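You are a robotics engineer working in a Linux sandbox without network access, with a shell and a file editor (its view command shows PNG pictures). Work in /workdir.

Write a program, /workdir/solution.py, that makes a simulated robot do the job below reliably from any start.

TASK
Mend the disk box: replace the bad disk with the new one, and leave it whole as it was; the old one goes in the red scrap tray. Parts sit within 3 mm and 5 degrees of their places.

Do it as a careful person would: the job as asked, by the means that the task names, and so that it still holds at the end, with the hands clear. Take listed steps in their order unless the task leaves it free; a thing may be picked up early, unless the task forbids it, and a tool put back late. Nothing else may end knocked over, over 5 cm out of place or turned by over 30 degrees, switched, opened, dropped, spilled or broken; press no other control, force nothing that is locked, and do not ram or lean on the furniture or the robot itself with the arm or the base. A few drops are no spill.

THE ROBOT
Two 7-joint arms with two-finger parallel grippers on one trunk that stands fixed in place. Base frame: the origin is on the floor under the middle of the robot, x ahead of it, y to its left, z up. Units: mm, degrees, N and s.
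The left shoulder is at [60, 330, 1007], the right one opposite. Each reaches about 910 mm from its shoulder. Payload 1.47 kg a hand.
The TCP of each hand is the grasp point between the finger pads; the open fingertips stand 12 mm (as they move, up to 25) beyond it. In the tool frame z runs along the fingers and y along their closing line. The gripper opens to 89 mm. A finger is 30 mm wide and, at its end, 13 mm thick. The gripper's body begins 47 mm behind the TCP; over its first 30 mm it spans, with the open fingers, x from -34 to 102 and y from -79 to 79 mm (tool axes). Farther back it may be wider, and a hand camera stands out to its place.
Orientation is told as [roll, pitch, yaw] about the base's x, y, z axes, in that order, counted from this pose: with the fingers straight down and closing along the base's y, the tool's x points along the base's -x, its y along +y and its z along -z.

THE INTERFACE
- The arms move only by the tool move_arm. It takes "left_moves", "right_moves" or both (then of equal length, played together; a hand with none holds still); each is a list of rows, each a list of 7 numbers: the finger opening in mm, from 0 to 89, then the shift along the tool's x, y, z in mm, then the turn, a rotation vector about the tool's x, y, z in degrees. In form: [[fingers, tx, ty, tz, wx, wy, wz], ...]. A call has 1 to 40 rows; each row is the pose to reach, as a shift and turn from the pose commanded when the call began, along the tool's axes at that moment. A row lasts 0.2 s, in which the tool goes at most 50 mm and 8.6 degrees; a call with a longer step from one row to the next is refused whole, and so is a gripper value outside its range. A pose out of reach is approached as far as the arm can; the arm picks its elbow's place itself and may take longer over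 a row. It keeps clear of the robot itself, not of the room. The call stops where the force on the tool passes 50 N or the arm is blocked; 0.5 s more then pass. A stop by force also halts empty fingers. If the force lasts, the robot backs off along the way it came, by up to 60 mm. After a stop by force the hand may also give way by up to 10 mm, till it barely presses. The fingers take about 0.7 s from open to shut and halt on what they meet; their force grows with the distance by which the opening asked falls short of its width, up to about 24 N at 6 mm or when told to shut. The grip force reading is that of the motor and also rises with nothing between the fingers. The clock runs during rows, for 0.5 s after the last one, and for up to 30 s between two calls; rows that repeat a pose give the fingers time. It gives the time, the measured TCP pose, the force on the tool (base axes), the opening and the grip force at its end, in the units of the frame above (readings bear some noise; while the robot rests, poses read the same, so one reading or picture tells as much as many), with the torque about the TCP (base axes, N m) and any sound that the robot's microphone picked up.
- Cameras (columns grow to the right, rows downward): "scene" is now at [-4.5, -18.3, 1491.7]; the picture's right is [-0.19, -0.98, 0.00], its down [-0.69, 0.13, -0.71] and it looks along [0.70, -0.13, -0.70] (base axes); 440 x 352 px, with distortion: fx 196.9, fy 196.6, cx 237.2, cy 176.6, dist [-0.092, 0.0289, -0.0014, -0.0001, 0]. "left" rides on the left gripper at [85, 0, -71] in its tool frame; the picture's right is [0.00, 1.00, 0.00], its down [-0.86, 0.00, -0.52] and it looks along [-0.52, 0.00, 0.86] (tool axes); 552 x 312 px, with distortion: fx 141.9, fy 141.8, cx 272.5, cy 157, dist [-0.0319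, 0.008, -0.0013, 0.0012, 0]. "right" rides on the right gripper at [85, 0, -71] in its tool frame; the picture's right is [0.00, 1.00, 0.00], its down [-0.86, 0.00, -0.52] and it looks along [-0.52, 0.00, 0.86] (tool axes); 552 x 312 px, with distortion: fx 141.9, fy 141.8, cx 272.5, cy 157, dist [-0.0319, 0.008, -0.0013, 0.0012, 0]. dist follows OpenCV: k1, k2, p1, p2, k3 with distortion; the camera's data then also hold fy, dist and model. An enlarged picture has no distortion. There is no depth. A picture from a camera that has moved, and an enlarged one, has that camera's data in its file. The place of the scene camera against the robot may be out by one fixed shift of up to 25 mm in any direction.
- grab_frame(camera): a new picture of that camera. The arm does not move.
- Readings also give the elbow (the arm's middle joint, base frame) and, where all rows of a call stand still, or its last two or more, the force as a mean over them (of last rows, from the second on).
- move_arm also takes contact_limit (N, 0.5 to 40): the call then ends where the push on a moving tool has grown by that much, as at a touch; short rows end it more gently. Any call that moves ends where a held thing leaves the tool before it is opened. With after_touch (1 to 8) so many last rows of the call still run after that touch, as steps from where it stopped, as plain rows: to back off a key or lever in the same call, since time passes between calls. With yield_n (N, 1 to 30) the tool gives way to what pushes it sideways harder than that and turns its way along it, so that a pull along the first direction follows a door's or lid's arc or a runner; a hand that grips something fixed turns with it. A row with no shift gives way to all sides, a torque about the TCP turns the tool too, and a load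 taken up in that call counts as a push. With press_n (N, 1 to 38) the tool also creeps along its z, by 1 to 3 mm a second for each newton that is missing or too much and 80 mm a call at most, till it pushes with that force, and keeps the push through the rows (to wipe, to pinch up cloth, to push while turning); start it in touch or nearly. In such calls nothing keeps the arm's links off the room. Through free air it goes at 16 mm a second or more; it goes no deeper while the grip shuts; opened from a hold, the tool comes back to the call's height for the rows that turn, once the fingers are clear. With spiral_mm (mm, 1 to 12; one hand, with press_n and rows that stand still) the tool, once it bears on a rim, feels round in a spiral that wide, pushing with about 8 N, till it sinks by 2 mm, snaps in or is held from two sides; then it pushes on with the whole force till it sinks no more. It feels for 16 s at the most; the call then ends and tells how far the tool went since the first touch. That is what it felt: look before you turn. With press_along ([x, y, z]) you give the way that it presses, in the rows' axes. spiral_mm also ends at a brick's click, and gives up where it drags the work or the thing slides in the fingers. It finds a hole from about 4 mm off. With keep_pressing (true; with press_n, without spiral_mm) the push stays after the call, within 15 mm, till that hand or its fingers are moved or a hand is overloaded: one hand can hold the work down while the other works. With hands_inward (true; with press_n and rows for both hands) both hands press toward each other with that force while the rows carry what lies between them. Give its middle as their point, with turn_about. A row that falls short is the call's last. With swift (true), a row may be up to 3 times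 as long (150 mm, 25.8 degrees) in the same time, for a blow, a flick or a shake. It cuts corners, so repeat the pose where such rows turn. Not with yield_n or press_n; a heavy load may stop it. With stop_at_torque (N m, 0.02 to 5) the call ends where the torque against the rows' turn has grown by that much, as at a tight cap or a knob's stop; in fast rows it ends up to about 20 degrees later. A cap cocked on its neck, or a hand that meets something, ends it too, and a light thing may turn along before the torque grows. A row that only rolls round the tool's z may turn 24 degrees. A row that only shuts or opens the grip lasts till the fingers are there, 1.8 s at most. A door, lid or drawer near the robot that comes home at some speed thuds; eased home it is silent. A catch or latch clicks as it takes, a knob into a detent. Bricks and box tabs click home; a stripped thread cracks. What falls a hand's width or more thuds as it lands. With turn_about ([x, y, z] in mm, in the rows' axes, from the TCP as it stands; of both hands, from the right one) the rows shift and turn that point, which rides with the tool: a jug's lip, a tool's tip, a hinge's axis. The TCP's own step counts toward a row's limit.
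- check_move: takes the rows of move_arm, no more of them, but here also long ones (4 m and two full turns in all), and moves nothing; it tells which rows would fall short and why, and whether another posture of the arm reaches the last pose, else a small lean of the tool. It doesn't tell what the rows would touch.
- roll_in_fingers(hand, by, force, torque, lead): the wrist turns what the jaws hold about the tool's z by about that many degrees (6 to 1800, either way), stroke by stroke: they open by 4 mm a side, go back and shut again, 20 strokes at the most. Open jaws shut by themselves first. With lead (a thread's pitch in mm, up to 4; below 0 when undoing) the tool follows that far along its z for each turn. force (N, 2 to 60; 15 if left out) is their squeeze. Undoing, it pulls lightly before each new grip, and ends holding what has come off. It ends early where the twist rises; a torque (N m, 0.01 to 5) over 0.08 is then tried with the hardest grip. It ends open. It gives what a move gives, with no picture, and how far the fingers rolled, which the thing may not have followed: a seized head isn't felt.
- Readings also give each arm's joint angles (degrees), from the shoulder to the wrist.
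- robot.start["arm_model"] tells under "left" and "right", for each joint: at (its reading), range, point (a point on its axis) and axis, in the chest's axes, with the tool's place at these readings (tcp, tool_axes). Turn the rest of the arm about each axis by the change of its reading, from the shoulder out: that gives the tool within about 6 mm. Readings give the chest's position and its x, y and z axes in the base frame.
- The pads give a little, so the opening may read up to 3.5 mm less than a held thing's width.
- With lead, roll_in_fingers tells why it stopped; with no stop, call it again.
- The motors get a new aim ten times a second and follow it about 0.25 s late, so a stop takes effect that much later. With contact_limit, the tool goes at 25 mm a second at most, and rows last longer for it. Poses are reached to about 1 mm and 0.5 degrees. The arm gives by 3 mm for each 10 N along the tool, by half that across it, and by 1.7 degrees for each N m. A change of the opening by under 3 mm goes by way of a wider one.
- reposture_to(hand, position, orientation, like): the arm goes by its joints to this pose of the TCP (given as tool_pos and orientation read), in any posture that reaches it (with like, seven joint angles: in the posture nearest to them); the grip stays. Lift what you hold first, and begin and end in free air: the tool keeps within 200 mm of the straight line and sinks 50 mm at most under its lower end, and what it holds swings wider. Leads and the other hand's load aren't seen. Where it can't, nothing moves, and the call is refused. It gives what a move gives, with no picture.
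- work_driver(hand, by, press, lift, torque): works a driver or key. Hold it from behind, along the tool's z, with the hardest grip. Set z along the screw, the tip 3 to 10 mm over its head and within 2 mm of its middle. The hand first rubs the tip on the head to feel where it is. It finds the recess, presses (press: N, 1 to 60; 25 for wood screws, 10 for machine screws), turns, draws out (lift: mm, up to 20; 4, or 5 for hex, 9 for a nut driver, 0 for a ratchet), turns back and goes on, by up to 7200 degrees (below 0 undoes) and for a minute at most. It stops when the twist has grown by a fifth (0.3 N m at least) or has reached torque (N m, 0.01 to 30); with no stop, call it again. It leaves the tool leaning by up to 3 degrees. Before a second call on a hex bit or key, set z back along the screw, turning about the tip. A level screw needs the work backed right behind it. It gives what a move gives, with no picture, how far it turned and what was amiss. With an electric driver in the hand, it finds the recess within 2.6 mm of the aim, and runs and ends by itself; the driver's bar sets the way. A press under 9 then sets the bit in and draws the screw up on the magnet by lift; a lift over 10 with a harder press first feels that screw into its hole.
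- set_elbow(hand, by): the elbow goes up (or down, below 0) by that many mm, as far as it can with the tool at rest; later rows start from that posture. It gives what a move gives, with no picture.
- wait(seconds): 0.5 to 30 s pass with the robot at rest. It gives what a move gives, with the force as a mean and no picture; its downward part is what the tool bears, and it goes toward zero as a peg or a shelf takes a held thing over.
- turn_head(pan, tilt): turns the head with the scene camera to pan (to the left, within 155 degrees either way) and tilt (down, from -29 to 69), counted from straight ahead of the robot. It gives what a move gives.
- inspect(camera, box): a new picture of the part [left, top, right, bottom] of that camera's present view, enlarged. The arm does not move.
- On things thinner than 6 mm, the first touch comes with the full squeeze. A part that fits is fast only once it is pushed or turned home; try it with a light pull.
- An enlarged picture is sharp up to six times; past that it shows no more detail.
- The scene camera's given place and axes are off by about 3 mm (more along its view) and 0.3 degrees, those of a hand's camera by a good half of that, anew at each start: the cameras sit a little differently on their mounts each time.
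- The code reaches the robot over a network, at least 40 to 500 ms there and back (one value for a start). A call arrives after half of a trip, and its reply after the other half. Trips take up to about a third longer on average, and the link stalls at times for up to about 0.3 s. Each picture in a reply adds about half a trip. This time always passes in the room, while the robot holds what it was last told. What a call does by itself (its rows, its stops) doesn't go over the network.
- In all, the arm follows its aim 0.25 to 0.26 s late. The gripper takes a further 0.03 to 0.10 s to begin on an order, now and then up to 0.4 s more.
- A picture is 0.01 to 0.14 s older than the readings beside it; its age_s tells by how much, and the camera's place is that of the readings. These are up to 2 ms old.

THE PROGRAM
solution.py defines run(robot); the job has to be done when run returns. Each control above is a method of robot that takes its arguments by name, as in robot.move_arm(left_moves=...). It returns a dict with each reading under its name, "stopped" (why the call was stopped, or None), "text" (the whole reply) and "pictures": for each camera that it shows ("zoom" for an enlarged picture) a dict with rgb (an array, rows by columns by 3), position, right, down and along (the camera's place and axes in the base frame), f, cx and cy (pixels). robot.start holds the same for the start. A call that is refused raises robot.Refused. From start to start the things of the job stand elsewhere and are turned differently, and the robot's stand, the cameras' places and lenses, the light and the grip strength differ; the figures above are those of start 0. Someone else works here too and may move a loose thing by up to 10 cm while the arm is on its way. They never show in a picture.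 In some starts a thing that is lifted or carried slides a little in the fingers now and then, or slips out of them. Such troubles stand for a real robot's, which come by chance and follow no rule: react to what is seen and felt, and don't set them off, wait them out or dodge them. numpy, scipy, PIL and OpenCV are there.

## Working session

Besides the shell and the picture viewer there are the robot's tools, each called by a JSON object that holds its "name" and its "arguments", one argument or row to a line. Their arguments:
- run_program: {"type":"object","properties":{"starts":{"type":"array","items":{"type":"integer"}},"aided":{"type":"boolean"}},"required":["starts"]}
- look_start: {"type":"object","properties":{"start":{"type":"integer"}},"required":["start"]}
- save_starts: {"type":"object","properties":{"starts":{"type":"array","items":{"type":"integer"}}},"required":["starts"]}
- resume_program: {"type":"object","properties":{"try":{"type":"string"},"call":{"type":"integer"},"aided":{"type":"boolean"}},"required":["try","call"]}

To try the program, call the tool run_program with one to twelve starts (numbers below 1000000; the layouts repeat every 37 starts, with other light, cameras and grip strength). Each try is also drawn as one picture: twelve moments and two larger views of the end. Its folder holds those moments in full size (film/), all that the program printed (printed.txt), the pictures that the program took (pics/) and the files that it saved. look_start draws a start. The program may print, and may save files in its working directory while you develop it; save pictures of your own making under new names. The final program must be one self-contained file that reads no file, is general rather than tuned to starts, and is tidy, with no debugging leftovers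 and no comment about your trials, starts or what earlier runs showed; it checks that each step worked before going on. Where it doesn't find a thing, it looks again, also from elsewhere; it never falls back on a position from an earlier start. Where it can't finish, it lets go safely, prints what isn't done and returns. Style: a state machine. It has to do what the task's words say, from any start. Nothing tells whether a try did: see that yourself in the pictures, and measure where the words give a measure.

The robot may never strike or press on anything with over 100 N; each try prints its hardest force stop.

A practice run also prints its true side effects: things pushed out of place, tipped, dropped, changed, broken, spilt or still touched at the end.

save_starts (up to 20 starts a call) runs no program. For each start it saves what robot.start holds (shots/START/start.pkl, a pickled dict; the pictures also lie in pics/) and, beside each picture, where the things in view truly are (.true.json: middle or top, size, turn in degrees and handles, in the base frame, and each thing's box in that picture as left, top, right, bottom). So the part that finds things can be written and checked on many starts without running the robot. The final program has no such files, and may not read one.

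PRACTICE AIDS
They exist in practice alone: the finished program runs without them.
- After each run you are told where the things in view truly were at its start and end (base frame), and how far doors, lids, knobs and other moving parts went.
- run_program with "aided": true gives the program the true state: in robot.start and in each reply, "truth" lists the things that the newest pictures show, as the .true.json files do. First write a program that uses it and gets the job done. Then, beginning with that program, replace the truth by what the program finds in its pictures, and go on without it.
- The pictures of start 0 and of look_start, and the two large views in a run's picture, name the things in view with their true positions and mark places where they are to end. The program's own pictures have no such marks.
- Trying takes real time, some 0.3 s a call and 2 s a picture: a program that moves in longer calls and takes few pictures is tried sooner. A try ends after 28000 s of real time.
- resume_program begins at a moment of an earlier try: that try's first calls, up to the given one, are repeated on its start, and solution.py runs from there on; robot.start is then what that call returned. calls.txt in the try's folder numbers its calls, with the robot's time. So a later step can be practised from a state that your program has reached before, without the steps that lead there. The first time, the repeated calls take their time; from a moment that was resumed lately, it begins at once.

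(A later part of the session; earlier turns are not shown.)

{"name": "run_program", "arguments": {
  "starts": [74,75,76,77,78,79,80,81,82,83,84,85],
  "aided": true
}}

```text
start 74: the program crashed; ended at 230 s after 134 calls; force stops 0; side effects: none; picture: runs/015_start74/film.png
truly, at the start (base frame, mm): new disk middle [725.0, -315.0, 818.0], turned -90.0 degrees; disk box lid middle [675.0, -180.0, 897.0], turned -90.0 degrees; scrap tray top [665.0, -22.0, 744.0], turned -90.0 degrees; green lead middle [625.0, 108.0, 743.0]; yellow lead middle [625.0, 200.0, 743.0]; red scrap tray middle [665.0, -22.0, 760.0], turned -90.0 degrees
truly, at the end (base frame, mm): good disk middle [679.0, -181.0, 825.0], turned -89.0 degrees; new disk middle [677.0, -204.0, 939.0], turned -90.0 degrees; orange clamp bar middle [526.0, -181.0, 764.0], turned -90.0 degrees; disk box lid middle [569.0, -330.0, 778.0], turned -90.0 degrees; bad disk middle [663.0, -20.0, 754.0], turned 4.0 degrees; scrap tray top [665.0, -22.0, 744.0], turned -90.0 degrees; disk box middle [680.0, -205.0, 806.0], turned -89.0 degrees; leaflet middle [889.0, -220.0, 873.0], turned -90.0 degrees; red scrap tray middle [665.0, -22.0, 760.0], turned -90.0 degrees; green plug middle [748.0, 88.0, 747.0], turned -90.0 degrees; green lead middle [625.0, 108.0, 743.0]; green plug middle [748.0, 128.0, 747.0], turned -90.0 degrees
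fit_new_disk: it slipped out of the fingers
fit_new_disk: the new disk is blocked on its way in
fit_new_disk: the arm fell short of its aim
Traceback (most recent call last):
  File "solution.py", line 616, in run
    state = getattr(self, state)()
  File "solution.py", line 736, in fit_new_disk
    self.pick(new)
    ~~~~~~~~~^^^^^
  File "solution.py", line 894, in pick
    self.find(part)
    ~~~~~~~~~^^^^^^
  File "solution.py", line 847, in find
    self.travel(shift(z=45) @ guess @ part.grasp, part.opening)
    ~~~~~~~~~~~^^^^^^^^^^^^^^^^^^^^^^^^^^^^^^^^^^^^^^^^^^^^^^^^
  File "solution.py", line 886, in travel
    arm.glide(within_reach(target), 220)
    ~~~~~~~~~^^^^^^^^^^^^^^^^^^^^^^^^^^^
  File "solution.py", line 518, in glide
    raise Trouble('the arm fell short of its aim')
<run_path>.Trouble: the arm fell short of its aim

During handling of the above exception, another exception occurred:

Traceback (most recent call last):
  File "solution.py", line 973, in run
    Job(robot).run()
    ~~~~~~~~~~~~~~^^
  File "solution.py", line 620, in run
    self.let_go()
    ~~~~~~~~~~~^^
  File "solution.py", line 968, in let_go
    self.arm.glide(within_reach(shift(z=50) @ self.arm.aim))
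    ~~~~~~~~~~~~~~^^^^^^^^^^^^^^^^^^^^^^^^^^^^^^^^^^^^^^^^^^
  File "solution.py", line 518, in glide
    raise Trouble('the arm fell short of its aim')
<run_path>.Trouble: the arm fell short of its aim

start 75: the program ran to its end; ended at 311 s after 169 calls; force stops 0; side effects: none; picture: runs/015_start75/film.png
truly, at the start (base frame, mm): new disk middle [775.0, -365.0, 818.0], turned -90.0 degrees; disk box lid middle [725.0, -230.0, 897.0], turned -90.0 degrees; scrap tray top [715.0, -72.0, 744.0], turned -90.0 degrees
truly, at the end (base frame, mm): new disk middle [725.0, -254.0, 826.0], turned -90.0 degrees; disk box lid middle [725.0, -230.0, 897.0], turned -90.0 degrees; bad disk middle [715.0, -71.0, 754.0], turned 7.0 degrees; scrap tray top [715.0, -72.0, 744.0], turned -90.0 degrees; disk box middle [725.0, -230.0, 806.0], turned -90.0 degrees
The disk box is mended.

start 76: the program ran to its end; ended at 310 s after 169 calls; force stops 0; side effects: none; picture: runs/015_start76/film.png
truly, at the start (base frame, mm): new disk middle [725.0, -365.0, 818.0], turned -90.0 degrees; disk box lid middle [675.0, -230.0, 897.0], turned -90.0 degrees; scrap tray top [665.0, -72.0, 744.0], turned -90.0 degrees; disk box middle [675.0, -230.0, 806.0], turned -90.0 degrees
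truly, at the end (base frame, mm): new disk middle [675.0, -254.0, 826.0], turned -90.0 degrees; disk box lid middle [675.0, -230.0, 897.0], turned -90.0 degrees; bad disk middle [663.0, -72.0, 754.0], turned 8.0 degrees; scrap tray top [666.0, -72.0, 744.0], turned -90.0 degrees; disk box middle [675.0, -230.0, 806.0], turned -90.0 degrees
The disk box is mended.

start 77: the program crashed; ended at 226 s after 132 calls; force stops 0; side effects: none; picture: runs/015_start77/film.png
truly, at the start (base frame, mm): new disk middle [725.0, -315.0, 818.0], turned -90.0 degrees; disk box lid middle [675.0, -180.0, 897.0], turned -90.0 degrees; scrap tray top [665.0, -22.0, 744.0], turned -90.0 degrees; disk box middle [675.0, -180.0, 806.0], turned -90.0 degrees
truly, at the end (base frame, mm): good disk middle [680.0, -186.0, 825.0], turned -90.0 degrees; new disk middle [677.0, -206.0, 939.0], turned -90.0 degrees; orange clamp bar middle [525.0, -178.0, 764.0], turned -90.0 degrees; disk box lid middle [569.0, -329.0, 778.0], turned -90.0 degrees; bad disk middle [663.0, -21.0, 754.0], turned 6.0 degrees; scrap tray top [665.0, -22.0, 744.0], turned -90.0 degrees; disk box middle [680.0, -210.0, 806.0], turned -90.0 degrees; leaflet middle [889.0, -209.0, 873.0], turned -90.0 degrees; red scrap tray middle [665.0, -22.0, 760.0], turned -90.0 degrees; green plug middle [748.0, 88.0, 747.0], turned -90.0 degrees; green lead middle [625.0, 108.0, 743.0]; green plug middle [748.0, 128.0, 747.0], turned -90.0 degrees
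fit_new_disk: the new disk is blocked on its way in
fit_new_disk: the new disk is blocked on its way in
fit_new_disk: the arm fell short of its aim
Traceback (most recent call last):
  File "solution.py", line 616, in run
    state = getattr(self, state)()
  File "solution.py", line 736, in fit_new_disk
    self.pick(new)
    ~~~~~~~~~^^^^^
  File "solution.py", line 894, in pick
    self.find(part)
    ~~~~~~~~~^^^^^^
  File "solution.py", line 847, in find
    self.travel(shift(z=45) @ guess @ part.grasp, part.opening)
    ~~~~~~~~~~~^^^^^^^^^^^^^^^^^^^^^^^^^^^^^^^^^^^^^^^^^^^^^^^^
  File "solution.py", line 886, in travel
    arm.glide(within_reach(target), 220)
    ~~~~~~~~~^^^^^^^^^^^^^^^^^^^^^^^^^^^
  File "solution.py", line 518, in glide
    raise Trouble('the arm fell short of its aim')
<run_path>.Trouble: the arm fell short of its aim

During handling of the above exception, another exception occurred:

Traceback (most recent call last):
  File "solution.py", line 973, in run
    Job(robot).run()
    ~~~~~~~~~~~~~~^^
  File "solution.py", line 620, in run
    self.let_go()
    ~~~~~~~~~~~^^
  File "solution.py", line 968, in let_go
    self.arm.glide(within_reach(shift(z=50) @ self.arm.aim))
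    ~~~~~~~~~~~~~~^^^^^^^^^^^^^^^^^^^^^^^^^^^^^^^^^^^^^^^^^^
  File "solution.py", line 518, in glide
    raise Trouble('the arm fell short of its aim')
<run_path>.Trouble: the arm fell short of its aim

start 78: the program ran to its end; ended at 345 s after 171 calls; force stops 0; side effects: none; picture: runs/015_start78/film.png
truly, at the start (base frame, mm): new disk middle [725.0, -315.0, 818.0], turned -90.0 degrees; disk box lid middle [675.0, -180.0, 897.0], turned -90.0 degrees; scrap tray top [665.0, -22.0, 744.0], turned -90.0 degrees
truly, at the end (base frame, mm): new disk middle [675.0, -204.0, 826.0], turned -90.0 degrees; disk box lid middle [675.0, -180.0, 897.0], turned -90.0 degrees; bad disk middle [660.0, -21.0, 754.0], turned 6.0 degrees; scrap tray top [665.0, -22.0, 744.0], turned -90.0 degrees; disk box middle [675.0, -180.0, 806.0], turned -90.0 degrees
The disk box is mended.

start 79: the program ran to its end; ended at 300 s after 165 calls; force stops 0; side effects: none; picture: runs/015_start79/film.png
truly, at the start (base frame, mm): new disk middle [725.0, -365.0, 818.0], turned -90.0 degrees; disk box lid middle [675.0, -230.0, 897.0], turned -90.0 degrees; scrap tray top [665.0, -72.0, 744.0], turned -90.0 degrees; disk box middle [675.0, -230.0, 806.0], turned -90.0 degrees; green lead middle [625.0, 58.0, 743.0]; yellow lead middle [625.0, 150.0, 743.0]; red scrap tray middle [665.0, -72.0, 760.0], turned -90.0 degrees
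truly, at the end (base frame, mm): new disk middle [675.0, -254.0, 826.0], turned -90.0 degrees; disk box lid middle [675.0, -230.0, 897.0], turned -90.0 degrees; bad disk middle [665.0, -71.0, 754.0], turned 6.0 degrees; scrap tray top [665.0, -72.0, 744.0], turned -90.0 degrees; disk box middle [675.0, -230.0, 806.0], turned -90.0 degrees; red scrap tray middle [665.0, -72.0, 760.0], turned -90.0 degrees
The disk box is mended.

start 80: the program ran to its end; ended at 360 s after 179 calls; force stops 0; side effects: none; picture: runs/015_start80/film.png
truly, at the start (base frame, mm): new disk middle [725.0, -315.0, 818.0], turned -90.0 degrees; disk box lid middle [675.0, -180.0, 897.0], turned -90.0 degrees; scrap tray top [665.0, -22.0, 744.0], turned -90.0 degrees; green lead middle [625.0, 108.0, 743.0]; disk box middle [675.0, -180.0, 806.0], turned -90.0 degrees; yellow lead middle [625.0, 200.0, 743.0]; red scrap tray middle [665.0, -22.0, 760.0], turned -90.0 degrees
truly, at the end (base frame, mm): new disk middle [675.0, -204.0, 826.0], turned -90.0 degrees; disk box lid middle [675.0, -180.0, 897.0], turned -90.0 degrees; bad disk middle [661.0, -21.0, 754.0], turned 6.0 degrees; scrap tray top [665.0, -22.0, 744.0], turned -90.0 degrees; disk box middle [675.0, -180.0, 806.0], turned -90.0 degrees
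The disk box is mended.

start 81: the program crashed; ended at 244 s after 136 calls; force stops 1, the hardest at 50 N; side effects: none; picture: runs/015_start81/film.png
truly, at the start (base frame, mm): new disk middle [725.0, -315.0, 818.0], turned -90.0 degrees; disk box lid middle [675.0, -180.0, 897.0], turned -90.0 degrees; scrap tray top [665.0, -22.0, 744.0], turned -90.0 degrees; disk box middle [675.0, -180.0, 806.0], turned -90.0 degrees; green lead middle [625.0, 108.0, 743.0]; yellow lead middle [625.0, 200.0, 743.0]; red scrap tray middle [665.0, -22.0, 760.0], turned -90.0 degrees
truly, at the end (base frame, mm): good disk middle [681.0, -187.0, 825.0], turned -90.0 degrees; new disk middle [676.0, -207.0, 938.0], turned -90.0 degrees; orange clamp bar middle [525.0, -180.0, 764.0], turned -90.0 degrees; disk box lid middle [565.0, -328.0, 778.0], turned -90.0 degrees; bad disk middle [662.0, -20.0, 754.0], turned 4.0 degrees; scrap tray top [665.0, -22.0, 744.0], turned -90.0 degrees; disk box middle [681.0, -211.0, 806.0], turned -90.0 degrees; leaflet middle [891.0, -211.0, 873.0], turned -89.0 degrees; red scrap tray middle [665.0, -22.0, 760.0], turned -90.0 degrees; green plug middle [748.0, 88.0, 747.0], turned -90.0 degrees; green lead middle [625.0, 108.0, 743.0]; green plug middle [748.0, 128.0, 747.0], turned -90.0 degrees
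fit_new_disk: the new disk is blocked on its way in
fit_new_disk: the new disk is blocked on its way in
fit_new_disk: the arm was stopped on its way
fit_new_disk: the arm fell short of its aim
Traceback (most recent call last):
  File "solution.py", line 616, in run
    state = getattr(self, state)()
  File "solution.py", line 736, in fit_new_disk
    self.pick(new)
    ~~~~~~~~~^^^^^
  File "solution.py", line 894, in pick
    self.find(part)
    ~~~~~~~~~^^^^^^
  File "solution.py", line 847, in find
    self.travel(shift(z=45) @ guess @ part.grasp, part.opening)
    ~~~~~~~~~~~^^^^^^^^^^^^^^^^^^^^^^^^^^^^^^^^^^^^^^^^^^^^^^^^
  File "solution.py", line 886, in travel
    arm.glide(within_reach(target), 220)
    ~~~~~~~~~^^^^^^^^^^^^^^^^^^^^^^^^^^^
  File "solution.py", line 518, in glide
    raise Trouble('the arm fell short of its aim')
<run_path>.Trouble: the arm fell short of its aim

During handling of the above exception, another exception occurred:

Traceback (most recent call last):
  File "solution.py", line 973, in run
    Job(robot).run()
    ~~~~~~~~~~~~~~^^
  File "solution.py", line 620, in run
    self.let_go()
    ~~~~~~~~~~~^^
  File "solution.py", line 968, in let_go
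    self.arm.glide(within_reach(shift(z=50) @ self.arm.aim))
    ~~~~~~~~~~~~~~^^^^^^^^^^^^^^^^^^^^^^^^^^^^^^^^^^^^^^^^^^
  File "solution.py", line 518, in glide
    raise Trouble('the arm fell short of its aim')
<run_path>.Trouble: the arm fell short of its aim

start 82: the program ran to its end; ended at 364 s after 202 calls; force stops 0; side effects: none; picture: runs/015_start82/film.png
truly, at the start (base frame, mm): new disk middle [725.0, -315.0, 818.0], turned -90.0 degrees; disk box lid middle [675.0, -180.0, 897.0], turned -90.0 degrees; scrap tray top [665.0, -22.0, 744.0], turned -90.0 degrees
truly, at the end (base frame, mm): new disk middle [675.0, -204.0, 826.0], turned -90.0 degrees; disk box lid middle [675.0, -180.0, 897.0], turned -90.0 degrees; bad disk middle [663.0, -20.0, 754.0], turned 5.0 degrees; scrap tray top [665.0, -22.0, 744.0], turned -90.0 degrees; disk box middle [675.0, -180.0, 806.0], turned -90.0 degrees
fit_new_disk: it slipped out of the fingers
fit_lid: it slipped out of the fingers
The disk box is mended.

start 83: the program crashed; ended at 253 s after 141 calls; force stops 0; side effects: none; picture: runs/015_start83/film.png
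truly, at the start (base frame, mm): new disk middle [725.0, -365.0, 818.0], turned -90.0 degrees; disk box lid middle [675.0, -230.0, 897.0], turned -90.0 degrees; scrap tray top [665.0, -72.0, 744.0], turned -90.0 degrees
truly, at the end (base frame, mm): good disk middle [679.0, -239.0, 825.0], turned -90.0 degrees; new disk middle [676.0, -259.0, 938.0], turned -90.0 degrees; orange clamp bar middle [525.0, -230.0, 764.0], turned -90.0 degrees; disk box lid middle [569.0, -379.0, 778.0], turned -90.0 degrees; bad disk middle [662.0, -70.0, 754.0], turned 3.0 degrees; scrap tray top [665.0, -72.0, 744.0], turned -90.0 degrees; disk box middle [679.0, -263.0, 806.0], turned -90.0 degrees; leaflet middle [900.0, -266.0, 873.0], turned -90.0 degrees; red scrap tray middle [665.0, -72.0, 760.0], turned -90.0 degrees; green plug middle [747.0, 38.0, 747.0], turned -90.0 degrees; green lead middle [625.0, 58.0, 743.0]; green plug middle [748.0, 78.0, 747.0], turned -90.0 degrees
scrap_bad_disk: it slipped out of the fingers
fit_new_disk: it slipped out of the fingers
fit_new_disk: the new disk is blocked on its way in
fit_new_disk: the arm fell short of its aim
Traceback (most recent call last):
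  File "solution.py", line 616, in run
    state = getattr(self, state)()
  File "solution.py", line 736, in fit_new_disk
    self.pick(new)
    ~~~~~~~~~^^^^^
  File "solution.py", line 894, in pick
    self.find(part)
    ~~~~~~~~~^^^^^^
  File "solution.py", line 847, in find
    self.travel(shift(z=45) @ guess @ part.grasp, part.opening)
    ~~~~~~~~~~~^^^^^^^^^^^^^^^^^^^^^^^^^^^^^^^^^^^^^^^^^^^^^^^^
  File "solution.py", line 886, in travel
    arm.glide(within_reach(target), 220)
    ~~~~~~~~~^^^^^^^^^^^^^^^^^^^^^^^^^^^
  File "solution.py", line 518, in glide
    raise Trouble('the arm fell short of its aim')
<run_path>.Trouble: the arm fell short of its aim

During handling of the above exception, another exception occurred:

Traceback (most recent call last):
  File "solution.py", line 973, in run
    Job(robot).run()
    ~~~~~~~~~~~~~~^^
  File "solution.py", line 620, in run
    self.let_go()
    ~~~~~~~~~~~^^
  File "solution.py", line 968, in let_go
    self.arm.glide(within_reach(shift(z=50) @ self.arm.aim))
    ~~~~~~~~~~~~~~^^^^^^^^^^^^^^^^^^^^^^^^^^^^^^^^^^^^^^^^^^
  File "solution.py", line 518, in glide
    raise Trouble('the arm fell short of its aim')
<run_path>.Trouble: the arm fell short of its aim

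start 84: the program ran to its end; ended at 319 s after 177 calls; force stops 0; side effects: none; picture: runs/015_start84/film.png
truly, at the start (base frame, mm): new disk middle [725.0, -415.0, 818.0], turned -90.0 degrees; disk box lid middle [675.0, -280.0, 897.0], turned -90.0 degrees; scrap tray top [665.0, -122.0, 744.0], turned -90.0 degrees; disk box middle [675.0, -280.0, 806.0], turned -90.0 degrees
truly, at the end (base frame, mm): new disk middle [675.0, -304.0, 826.0], turned -90.0 degrees; disk box lid middle [675.0, -280.0, 897.0], turned -90.0 degrees; bad disk middle [665.0, -121.0, 754.0], turned 6.0 degrees; scrap tray top [665.0, -122.0, 744.0], turned -90.0 degrees; disk box middle [675.0, -280.0, 806.0], turned -90.0 degrees; red scrap tray middle [665.0, -122.0, 760.0], turned -90.0 degrees
The disk box is mended.

start 85: the program ran to its end; ended at 309 s after 163 calls; force stops 0; side effects: none; picture: runs/015_start85/film.png
truly, at the start (base frame, mm): new disk middle [725.0, -365.0, 818.0], turned -90.0 degrees; disk box lid middle [675.0, -230.0, 897.0], turned -90.0 degrees; scrap tray top [665.0, -72.0, 744.0], turned -90.0 degrees
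truly, at the end (base frame, mm): new disk middle [675.0, -254.0, 826.0], turned -90.0 degrees; disk box lid middle [675.0, -230.0, 897.0], turned -90.0 degrees; bad disk middle [665.0, -70.0, 754.0], turned 7.0 degrees; scrap tray top [665.0, -72.0, 744.0], turned -90.0 degrees; disk box middle [675.0, -230.0, 806.0], turned -90.0 degrees; red scrap tray middle [665.0, -72.0, 760.0], turned -90.0 degrees
The disk box is mended.
```

```bash
cd /workdir; python3 dev/sum.py 015
```

```text
015_start74 box [680.0, -205.0] lid [-111, -125, 778, -90.0, 0.0] new [-3, 1, 938, -90.0, 0.0] bad [-17, 185, 754, 4.0, 90.0] tray [-15, 183] | <run_path>.Trouble: the arm fell short o
       SLIP fit_new_disk call 101 tcp [669.7, -205.3, 996.8] -> new disk [675.0, -204.0, 825.0] yaw -90.0 tilt 0
015_start75 box [725.0, -230.0] lid [0, 0, 897, -90.0, 0.0] new [0, -24, 826, -90.0, 0.0] bad [-10, 159, 754, 7.0, 90.0] tray [-10, 158] | The disk box is mended.
015_start76 box [675.0, -230.0] lid [0, 0, 897, -90.0, 0.0] new [0, -24, 826, -90.0, 0.0] bad [-12, 158, 754, 8.0, 90.0] tray [-9, 158] | The disk box is mended.
015_start77 box [680.0, -210.0] lid [-111, -119, 778, -90.0, 0.0] new [-3, 3, 939, -90.0, 0.0] bad [-17, 189, 754, 6.0, 90.0] tray [-15, 188] | <run_path>.Trouble: the arm fell short o
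015_start78 box [675.0, -180.0] lid [0, 0, 897, -90.0, 0.0] new [0, -24, 826, -90.0, 0.0] bad [-15, 159, 754, 6.0, 90.0] tray [-10, 158] | The disk box is mended.
015_start79 box [675.0, -230.0] lid [0, 0, 897, -90.0, 0.0] new [0, -24, 826, -90.0, 0.0] bad [-10, 159, 754, 6.0, 90.0] tray [-10, 158] | The disk box is mended.
015_start80 box [675.0, -180.0] lid [0, 0, 897, -90.0, 0.0] new [0, -24, 826, -90.0, 0.0] bad [-14, 159, 754, 6.0, 90.0] tray [-10, 158] | The disk box is mended.
015_start81 box [681.0, -211.0] lid [-116, -117, 778, -90.0, 0.0] new [-5, 4, 938, -90.0, 0.0] bad [-19, 191, 754, 4.0, 90.0] tray [-16, 189] | <run_path>.Trouble: the arm fell short o
       FORCE 131 t235 move_arm n7stops so far: 1, the hardest at 50 N | stoppe
015_start82 box [675.0, -180.0] lid [0, 0, 897, -90.0, 0.0] new [0, -24, 826, -90.0, 0.0] bad [-12, 160, 754, 5.0, 90.0] tray [-10, 158] | The disk box is mended.
       SLIP fit_new_disk call 91 tcp [721.3, -315.5, 946.0] -> new disk [725.0, -315.0, 818.0] yaw -90.0 tilt 0
       NOSNAP pushed new disk [ 0.6  0.1 -0.8 -0.1 -0.8 -0.1]
       SLIP fit_lid call 169 tcp [570.8, -329.5, 983.4] -> disk box lid [570.0, -332.0, 778.0] yaw -90.0 tilt 0
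015_start83 box [679.0, -263.0] lid [-110, -116, 778, -90.0, 0.0] new [-3, 4, 938, -90.0, 0.0] bad [-17, 193, 754, 3.0, 90.0] tray [-14, 191] | <run_path>.Trouble: the arm fell short o
       SLIP scrap_bad_disk call 62 tcp [672.1, -254.6, 1007.5] -> bad disk [675.0, -254.0, 825.0] yaw -90.0 tilt 0
       SLIP fit_new_disk call 110 tcp [670.7, -254.1, 930.0] -> new disk [674.0, -255.0, 825.0] yaw -91.0 tilt 0
015_start84 box [675.0, -280.0] lid [0, 0, 897, -90.0, 0.0] new [0, -24, 826, -90.0, 0.0] bad [-10, 159, 754, 6.0, 90.0] tray [-10, 158] | The disk box is mended.
015_start85 box [675.0, -230.0] lid [0, 0, 897, -90.0, 0.0] new [0, -24, 826, -90.0, 0.0] bad [-10, 160, 754, 7.0, 90.0] tray [-10, 158] | The disk box is mended.
```

```bash
cd /workdir/dev; wc -l *.py; cat p1_geom.py p2_vision.py
```

```text
   10 build.py
   29 kin.py
   55 lib.py
   11 m1.py
    4 m2.py
   14 mont.py
   90 p1_geom.py
  306 p2_vision.py
   36 p3_models.py
  139 p4_arm.py
  402 p5_job.py
   55 p9_dev.py
   18 reach.py
   17 sum.py
   19 t1.py
   18 t2.py
   18 t3.py
   53 tune.py
   31 tune2.py
   28 view.py
   24 vis.py
   11 x_push.py
 1388 total
"""Mend the disk box: take off lid and clamp bar, scrap the bad disk, fit the new one, close up.

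The right arm does the work. Its hand camera finds each part by fitting a model of the part's edges to
the pictures. Units are mm, degrees and N; a pose is a 4 x 4 matrix, in the base frame unless named otherwise.
"""
from collections import Counter, namedtuple
from functools import partial

import cv2
import numpy as np
from scipy.optimize import least_squares
from scipy.spatial.transform import Rotation

X, Y, Z = np.eye(3)


# ---------------------------------------------------------------- poses

def shift(x=0.0, y=0.0, z=0.0):
    pose = np.eye(4)
    pose[:3, 3] = x, y, z
    return pose


def turn(axis, degrees=1.0):
    pose = np.eye(4)
    pose[:3, :3] = Rotation.from_rotvec(np.asarray(axis, float) * degrees, degrees=True).as_matrix()
    return pose


def from_six(six):
    return shift(*six[:3]) @ turn(six[3:])


def to_six(pose):
    return np.r_[pose[:3, 3], Rotation.from_matrix(pose[:3, :3]).as_rotvec(degrees=True)]


def inverse(pose):
    return np.linalg.inv(pose)


def apply(pose, points):
    return np.asarray(points, float) @ pose[:3, :3].T + pose[:3, 3]


def blend(start, end, part):
    """The pose that lies the given part of the way from start to end."""
    return start @ from_six(part * to_six(inverse(start) @ end))


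def gap(a, b):
    """Distance and angle between two poses."""
    six = to_six(inverse(a) @ b)
    return np.linalg.norm(six[:3]), np.linalg.norm(six[3:])


def near(a, b, distance, angle):
    return bool(np.all(np.less(gap(a, b), (distance, angle))))


def heading(pose):
    """The turn of a pose about the vertical, told by its y axis."""
    return np.degrees(np.arctan2(-pose[0, 1], pose[1, 1]))


def tilt(pose):
    return np.degrees(np.arccos(np.clip(pose[2, 2], -1, 1)))


def level(pose):
    return shift(*pose[:3, 3]) @ turn(Z, heading(pose))


def wrap(degrees, period=360.0):
    return (degrees + period / 2) % period - period / 2


def unit(vectors):
    return vectors / np.maximum(np.linalg.norm(vectors, axis=-1, keepdims=True), 1e-9)


DOWN = turn(Y, 180)


def tool_pose(position, yaw=0.0, lean=0.0):
    """A tool pose with the fingers down, turned by yaw and leaning them away from the camera's side."""
    return shift(*position) @ turn(Z, yaw) @ turn(Y, -lean) @ DOWN


# ---------------------------------------------------------------- pictures

class View:
    """One picture with its camera. mount corrects the camera's given place; white is the colour of white."""

    def __init__(self, picture, mount=np.eye(4), white=(1.0, 1.0, 1.0)):
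        self.given = shift(*picture['position'])
        axes = np.column_stack([picture[name] for name in ('right', 'down', 'along')])
        self.given[:3, :3] = Rotation.from_matrix(axes).as_matrix()
        self.mount = mount
        self.focal = np.array([picture['f'], picture.get('fy', picture['f'])])
        self.middle = np.array([picture['cx'], picture['cy']])
        self.dist = picture.get('dist')
        self.rgb = np.asarray(picture['rgb'], np.float32) / np.asarray(white, np.float32)
        self.size = np.array(self.rgb.shape[1::-1])
        self.channels = {}

    @property
    def pose(self):
        return self.given @ self.mount

    @property
    def eye(self):
        return self.pose[:3, 3]

    def project(self, points):
        local = apply(inverse(self.pose), points)
        depth = np.maximum(local[..., 2], 1e-3)
        x, y = np.clip(local[..., 0] / depth, -4, 4), np.clip(local[..., 1] / depth, -4, 4)
        if self.dist is not None:
            k1, k2, p1, p2, k3 = self.dist
            r2 = x * x + y * y
            gain = 1 + r2 * (k1 + r2 * (k2 + r2 * k3))
            x, y = (x * gain + 2 * p1 * x * y + p2 * (r2 + 2 * x * x),
                    y * gain + 2 * p2 * x * y + p1 * (r2 + 2 * y * y))
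        return np.stack([x, y], -1) * self.focal + self.middle

    def at_height(self, pixel, height):
        """Where the ray through a pixel meets a level plane, or None."""
        flat = (np.asarray(pixel, float) - self.middle) / self.focal
        if self.dist is not None:
            flat = cv2.undistortPoints(flat.reshape(1, 1, 2), np.eye(3), np.asarray(self.dist, float)).ravel()
        ray = self.pose[:3, :3] @ np.r_[flat, 1.0]
        reach = (height - self.eye[2]) / ray[2]
        return self.eye + reach * ray if reach > 0 else None

    def shows(self, pixels, margin=2):
        return np.all((pixels >= margin) & (pixels <= self.size - 1 - margin), axis=-1)

    def channel(self, colour):
        """A picture that is high where things have this colour, about 1 above their surroundings."""
        if colour not in self.channels:
            rgb = cv2.GaussianBlur(self.rgb, (0, 0), 0.7)
            r, g, b = np.moveaxis(rgb / np.percentile(rgb.mean(axis=2), 97), 2, 0)
            light = np.sqrt((r + g + b) / 3 + 0.02) * 2
            self.channels[colour] = {
                'dark': lambda: -light,
                'white': lambda: light,
                'pale': lambda: 2 * light + 4 * (r - g),
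                'orange': lambda: 4 * np.clip(np.minimum(r - g, g - b), 0, None),
                'green': lambda: 4 * np.clip(g - np.maximum(r, b), 0, None),
                'red': lambda: 3 * np.clip(r - g - abs(g - b), 0, None),
                'tray': lambda: np.clip(2 * (r - g - abs(g - b)) / (r + 0.15), -0.5, None),
                'mat': lambda: (g - r - abs(g - b)) / (g + 0.1),
            }[colour]().astype(np.float32)
        return self.channels[colour]

    @staticmethod
    def sample(image, pixels):
        """The image's values at an array of pixels with two leading axes."""
        return cv2.remap(image, pixels.astype(np.float32), None, cv2.INTER_LINEAR, borderMode=cv2.BORDER_REPLICATE)

    def read(self, colour, points):
        """The colour's strength at those of the points that the picture holds."""
        pixels = self.project(points)
        pixels = pixels[self.shows(pixels)]
        return self.sample(self.channel(colour), pixels[None])[0] if len(pixels) else np.zeros(0)

    def spots(self, colour, count):
        """The pixels of the strongest small patches of a colour."""
        image = self.channel(colour)
        width = int(max(9, self.focal[0] / 11)) | 1
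        if colour == 'dark':
            image = cv2.morphologyEx(image, cv2.MORPH_TOPHAT, np.ones((width, width), np.uint8))
        image = cv2.GaussianBlur(image, (0, 0), width / 6)
        rows, columns = np.nonzero(image >= cv2.dilate(image, np.ones((width, width), np.uint8)))
        order = np.argsort(-image[rows, columns])[:count]
        return [(columns[i], rows[i]) for i in order if image[rows[i], columns[i]] > 0.12]


# ---------------------------------------------------------------- models of things

# A block has no outline of its own if its colour is None, and is a flat label if one of its sides is 0.
Block = namedtuple('Block', 'middle size colour bevel', defaults=(None, 0.0))
Outline = namedtuple('Outline', 'points along outward colours')


def hidden_by(blocks, eye, points):
    """Which points are hidden from the eye by the blocks."""
    hidden = np.zeros(len(points), bool)
    rays = eye - points
    rays = np.where(abs(rays) < 1e-6, 1e-6, rays)
    for block in blocks:
        half = np.array(block.size) / 2 - 0.5 * block.bevel - 0.1
        if half.min() > 0:
            a, b = (block.middle - half - points) / rays, (block.middle + half - points) / rays
            hidden |= np.maximum(np.minimum(a, b).max(axis=1), 0) < np.minimum(np.maximum(a, b).min(axis=1), 1)
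    return hidden


def block_edges(block, eye, spacing):
    """Points on the edges that bound a block as the eye sees it, with each edge's way and its outward side."""
    middle, half = np.array(block.middle, float), np.array(block.size, float) / 2
    faces = half == 0 if half.min() == 0 else half > 0

    def facing(axis, side):
        return faces[axis] and side * (eye[axis] - middle[axis]) > half[axis] - block.bevel

    for axis in range(3):
        i, j = (axis + 1) % 3, (axis + 2) % 3
        length = half[axis] - block.bevel - 1.5
        if length <= 0:
            continue
        along = np.eye(3)[axis]
        steps = np.linspace(-length, length, max(3, int(2 * length / spacing) + 1))
        for side_i, side_j in ((1, 1), (1, -1), (-1, 1), (-1, -1)):
            seen_i, seen_j = facing(i, side_i), facing(j, side_j)
            if seen_i == seen_j:
                continue
            corner = side_i * np.eye(3)[i] + side_j * np.eye(3)[j]
            points = middle + corner * (half - block.bevel) + steps[:, None] * along
            outward = unit(np.cross(along, points - eye))
            outward *= np.sign(outward @ (corner * half))[:, None]
            yield points + block.bevel * outward, np.tile(along, (len(steps), 1)), outward


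class Shape:
    """A thing made of blocks. In a search, patches of key_colour are taken to lie within spread of a key point."""

    def __init__(self, name, blocks, key_colour=None, keys=(), spread=10.0):
        self.name, self.blocks = name, list(blocks)
        self.key_colour, self.keys, self.spread = key_colour, list(keys), spread

    def outline(self, pose, view, screens=(), spacing=3.0):
        """The edge points that the view can show, in the thing's own frame; screens are (shape, pose) pairs."""
        eye = apply(inverse(pose), view.eye)
        edges = [(*edge, [block.colour] * len(edge[0])) for block in self.blocks if block.colour
                 for edge in block_edges(block, eye, spacing)]
        if not edges:
            return Outline(*np.zeros((3, 0, 3)), np.zeros(0, str))
        points, along, outward, colours = map(np.concatenate, zip(*edges))
        keep = view.shows(view.project(apply(pose, points)), 4)
        keep &= ~hidden_by(self.blocks, eye, points + 0.5 * unit(eye - points))
        for colour in set(colours):
            alike = [block for block in self.blocks if block.colour == colour]
            keep &= (colours != colour) | ~hidden_by(alike, eye, points + 1.5 * outward + 150 * unit(points - eye))
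        for shape, place in screens:
            back = inverse(place)
            keep &= ~hidden_by(shape.blocks, apply(back, view.eye), apply(back @ pose, points))
        return Outline(points[keep], along[keep], outward[keep], colours[keep])

    def corners(self):
        signs = np.array([(x, y, z) for x in (-1, 1) for y in (-1, 1) for z in (-1, 1)])
        return np.concatenate([block.middle + signs * block.size / 2 for block in self.blocks])

    def marks(self):
        """The corners of the blocks that have an outline."""
        return Shape(self.name, [block for block in self.blocks if block.colour]).corners()

    def placed(self, x=0.0, y=0.0, z=0.0):
        return [block._replace(middle=np.add(block.middle, (x, y, z))) for block in self.blocks]


# ---------------------------------------------------------------- fitting models to pictures

Fit = namedtuple('Fit', 'pose quality')


def contrast(shape, pose, view, offsets, reach, screens=()):
    """How well the shape's outline parts its colours from their surroundings, for each offset of the pose."""
    outline = shape.outline(pose, view, screens, spacing=max(3.0, 2 * reach))
    if len(outline.points) < 8:
        return np.zeros(len(offsets))
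    total = np.zeros(len(offsets))
    for colour in set(outline.colours):
        points, outward = (part[outline.colours == colour] for part in (outline.points, outline.outward))
        inner, outer = (view.sample(view.channel(colour), view.project(offsets[:, None] + apply(pose, side)))
                        for side in (points - reach * outward, points + reach * outward))
        total += np.clip(inner - outer, -0.3, 0.7).sum(axis=1)
    return total / (len(outline.points) + 8)


def grid(radius, step, a=X, b=Y):
    steps = np.arange(-np.ceil(radius / step), np.ceil(radius / step) + 1) * step
    return np.array([i * a + j * b for i in steps for j in steps])


def best_of(shape, poses, view, offsets, reach, screens=()):
    """The best match among the poses, each tried at all of the offsets."""
    best = Fit(poses[0], -np.inf)
    for pose in poses:
        scores = contrast(shape, pose, view, offsets, reach, screens)
        if scores.max() > best.quality:
            best = Fit(shift(*offsets[scores.argmax()]) @ pose, scores.max())
    return best


Match = namedtuple('Match', 'view points pixels normals scale expected')


def match_edges(shape, pose, view, reach, screens):
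    """For each point of the outline, the edge in the picture that lies within reach (mm) of it."""
    outline = shape.outline(pose, view, screens)
    if not len(outline.points):
        return None
    points = apply(pose, outline.points)
    pixels = view.project(points)
    normals = unit(view.project(apply(pose, outline.points + 0.5 * outline.along)) - pixels)[:, ::-1] * (1, -1)
    scale = np.sum((view.project(apply(pose, outline.points + outline.outward)) - pixels) * normals, axis=1)
    normals, scale = normals * np.sign(scale)[:, None], abs(scale)
    span = np.maximum(reach * scale, 2.0)
    steps = np.arange(-np.ceil(span.max()) - 1, np.ceil(span.max()) + 1.1, 0.5)
    profiles = np.zeros((len(points), len(steps)))
    for colour in set(outline.colours):
        own = outline.colours == colour
        profiles[own] = view.sample(view.channel(colour), pixels[own, None] + steps[:, None] * normals[own, None])
    falls = np.zeros_like(profiles)
    falls[:, 2:-2] = profiles[:, :-4] - profiles[:, 4:]
    peaks = (falls >= np.roll(falls, 1, 1)) & (falls > np.roll(falls, -1, 1)) & (abs(steps) <= span[:, None])
    best = np.argmax(falls * peaks * np.exp(-0.7 * (steps / span[:, None]) ** 2), axis=1).clip(1, len(steps) - 2)
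    before, top, after = (falls[np.arange(len(points)), best + k] for k in (-1, 0, 1))
    found = peaks[np.arange(len(points)), best] & (top > 0.09)
    offset = steps[best] + 0.25 * (before - after) / np.minimum(before - 2 * top + after, -1e-6)
    return Match(view, outline.points[found], (pixels + offset[:, None] * normals)[found], normals[found],
                 scale[found], len(points))


def misfit(match, pose):
    """How far the matched edges lie from the outline, in units of what is to be expected."""
    apart = np.sum((match.view.project(apply(pose, match.points)) - match.pixels) * match.normals, axis=1)
    return apart / np.hypot(0.3, 0.2 * match.scale)


def fit(shape, pose, views, freedom, reach=3.0, screens=(), frame=None, mount_freedom=None):
    """Fits the shape's pose to the views.

    freedom tells how far the pose may be off along and about the axes of frame (its own if left out).
    With mount_freedom the camera's mount is fitted too, and set in the views.
    """
    frame = pose if frame is None else frame
    rest, mount = inverse(frame) @ pose, views[0].mount
    freedom = np.r_[freedom, np.zeros(6) if mount_freedom is None else mount_freedom]
    free = freedom > 0

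    def place(values):
        change = np.zeros(12)
        change[free] = values * freedom[free]
        if mount_freedom is not None:
            for view in views:
                view.mount = mount @ from_six(change[6:])
        return frame @ from_six(change[:6]) @ rest

    def residuals(values):
        placed = place(values)
        errors = np.concatenate([misfit(match, placed) for match in matches])
        return np.r_[np.sign(errors) * softness * np.sqrt(np.log1p((errors / softness) ** 2)), 2 * values]

    values = np.zeros(free.sum())
    for span, softness in ((reach, reach * 1.5), (reach * 0.6, reach), (1.2, 1.5), (0.8, 1.0)):
        matches = [match for view in views if (match := match_edges(shape, place(values), view, span, screens))]
        if sum(len(match.points) for match in matches) < 12:
            return Fit(place(values * 0), 0.0)
        values = least_squares(residuals, values, diff_step=1e-3, max_nfev=12).x
    pose = place(values)
    good = sum(np.sum(abs(misfit(match, pose)) < 2.5) for match in matches)
    return Fit(pose, good / (sum(match.expected for match in matches) + 4))


def search(shape, view, rests, yaws, allowed, rises=(0.0,), count=3):
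    """The likeliest poses of a shape in a wide view.

    rests are the ways it may lie, each at its height, and rises how much higher than that it may be.
    """
    found = []
    for pixel in view.spots(shape.key_colour, 30):
        for rest in rests:
            for key in apply(rest, shape.keys):
                points = [view.at_height(pixel, key[2] + rise) for rise in rises]
                points = [point for point in points if point is not None and allowed(point)]
                if points:
                    point = points[len(points) // 2]
                    poses = [shift(*point) @ turn(Z, yaw) @ shift(*-key) @ rest for yaw in yaws]
                    offsets = np.concatenate([other - point + grid(shape.spread, 4 + shape.spread / 10) for other in points])
                    found.append(best_of(shape, poses, view, offsets, 4.0))
    found = [narrow(shape, pose, view, 8, 8) for pose, _ in sorted(found, key=lambda f: -f.quality)[:count + 3]]
    return sorted(found, key=lambda f: -f.quality)[:count]


def narrow(shape, pose, view, radius, angle, screens=()):
    """The best match within a radius and a turn about the vertical from a pose."""
    reach = max(1.5, np.linalg.norm(view.eye - pose[:3, 3]) / view.focal[0])
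    poses = [shift(*pose[:3, 3]) @ turn(Z, yaw) @ shift(*-pose[:3, 3]) @ pose
             for yaw in np.linspace(-angle, angle, 2 * int(np.ceil(angle / 2.5)) + 1)]
    return best_of(shape, poses, view, grid(radius, reach), reach, screens)
```

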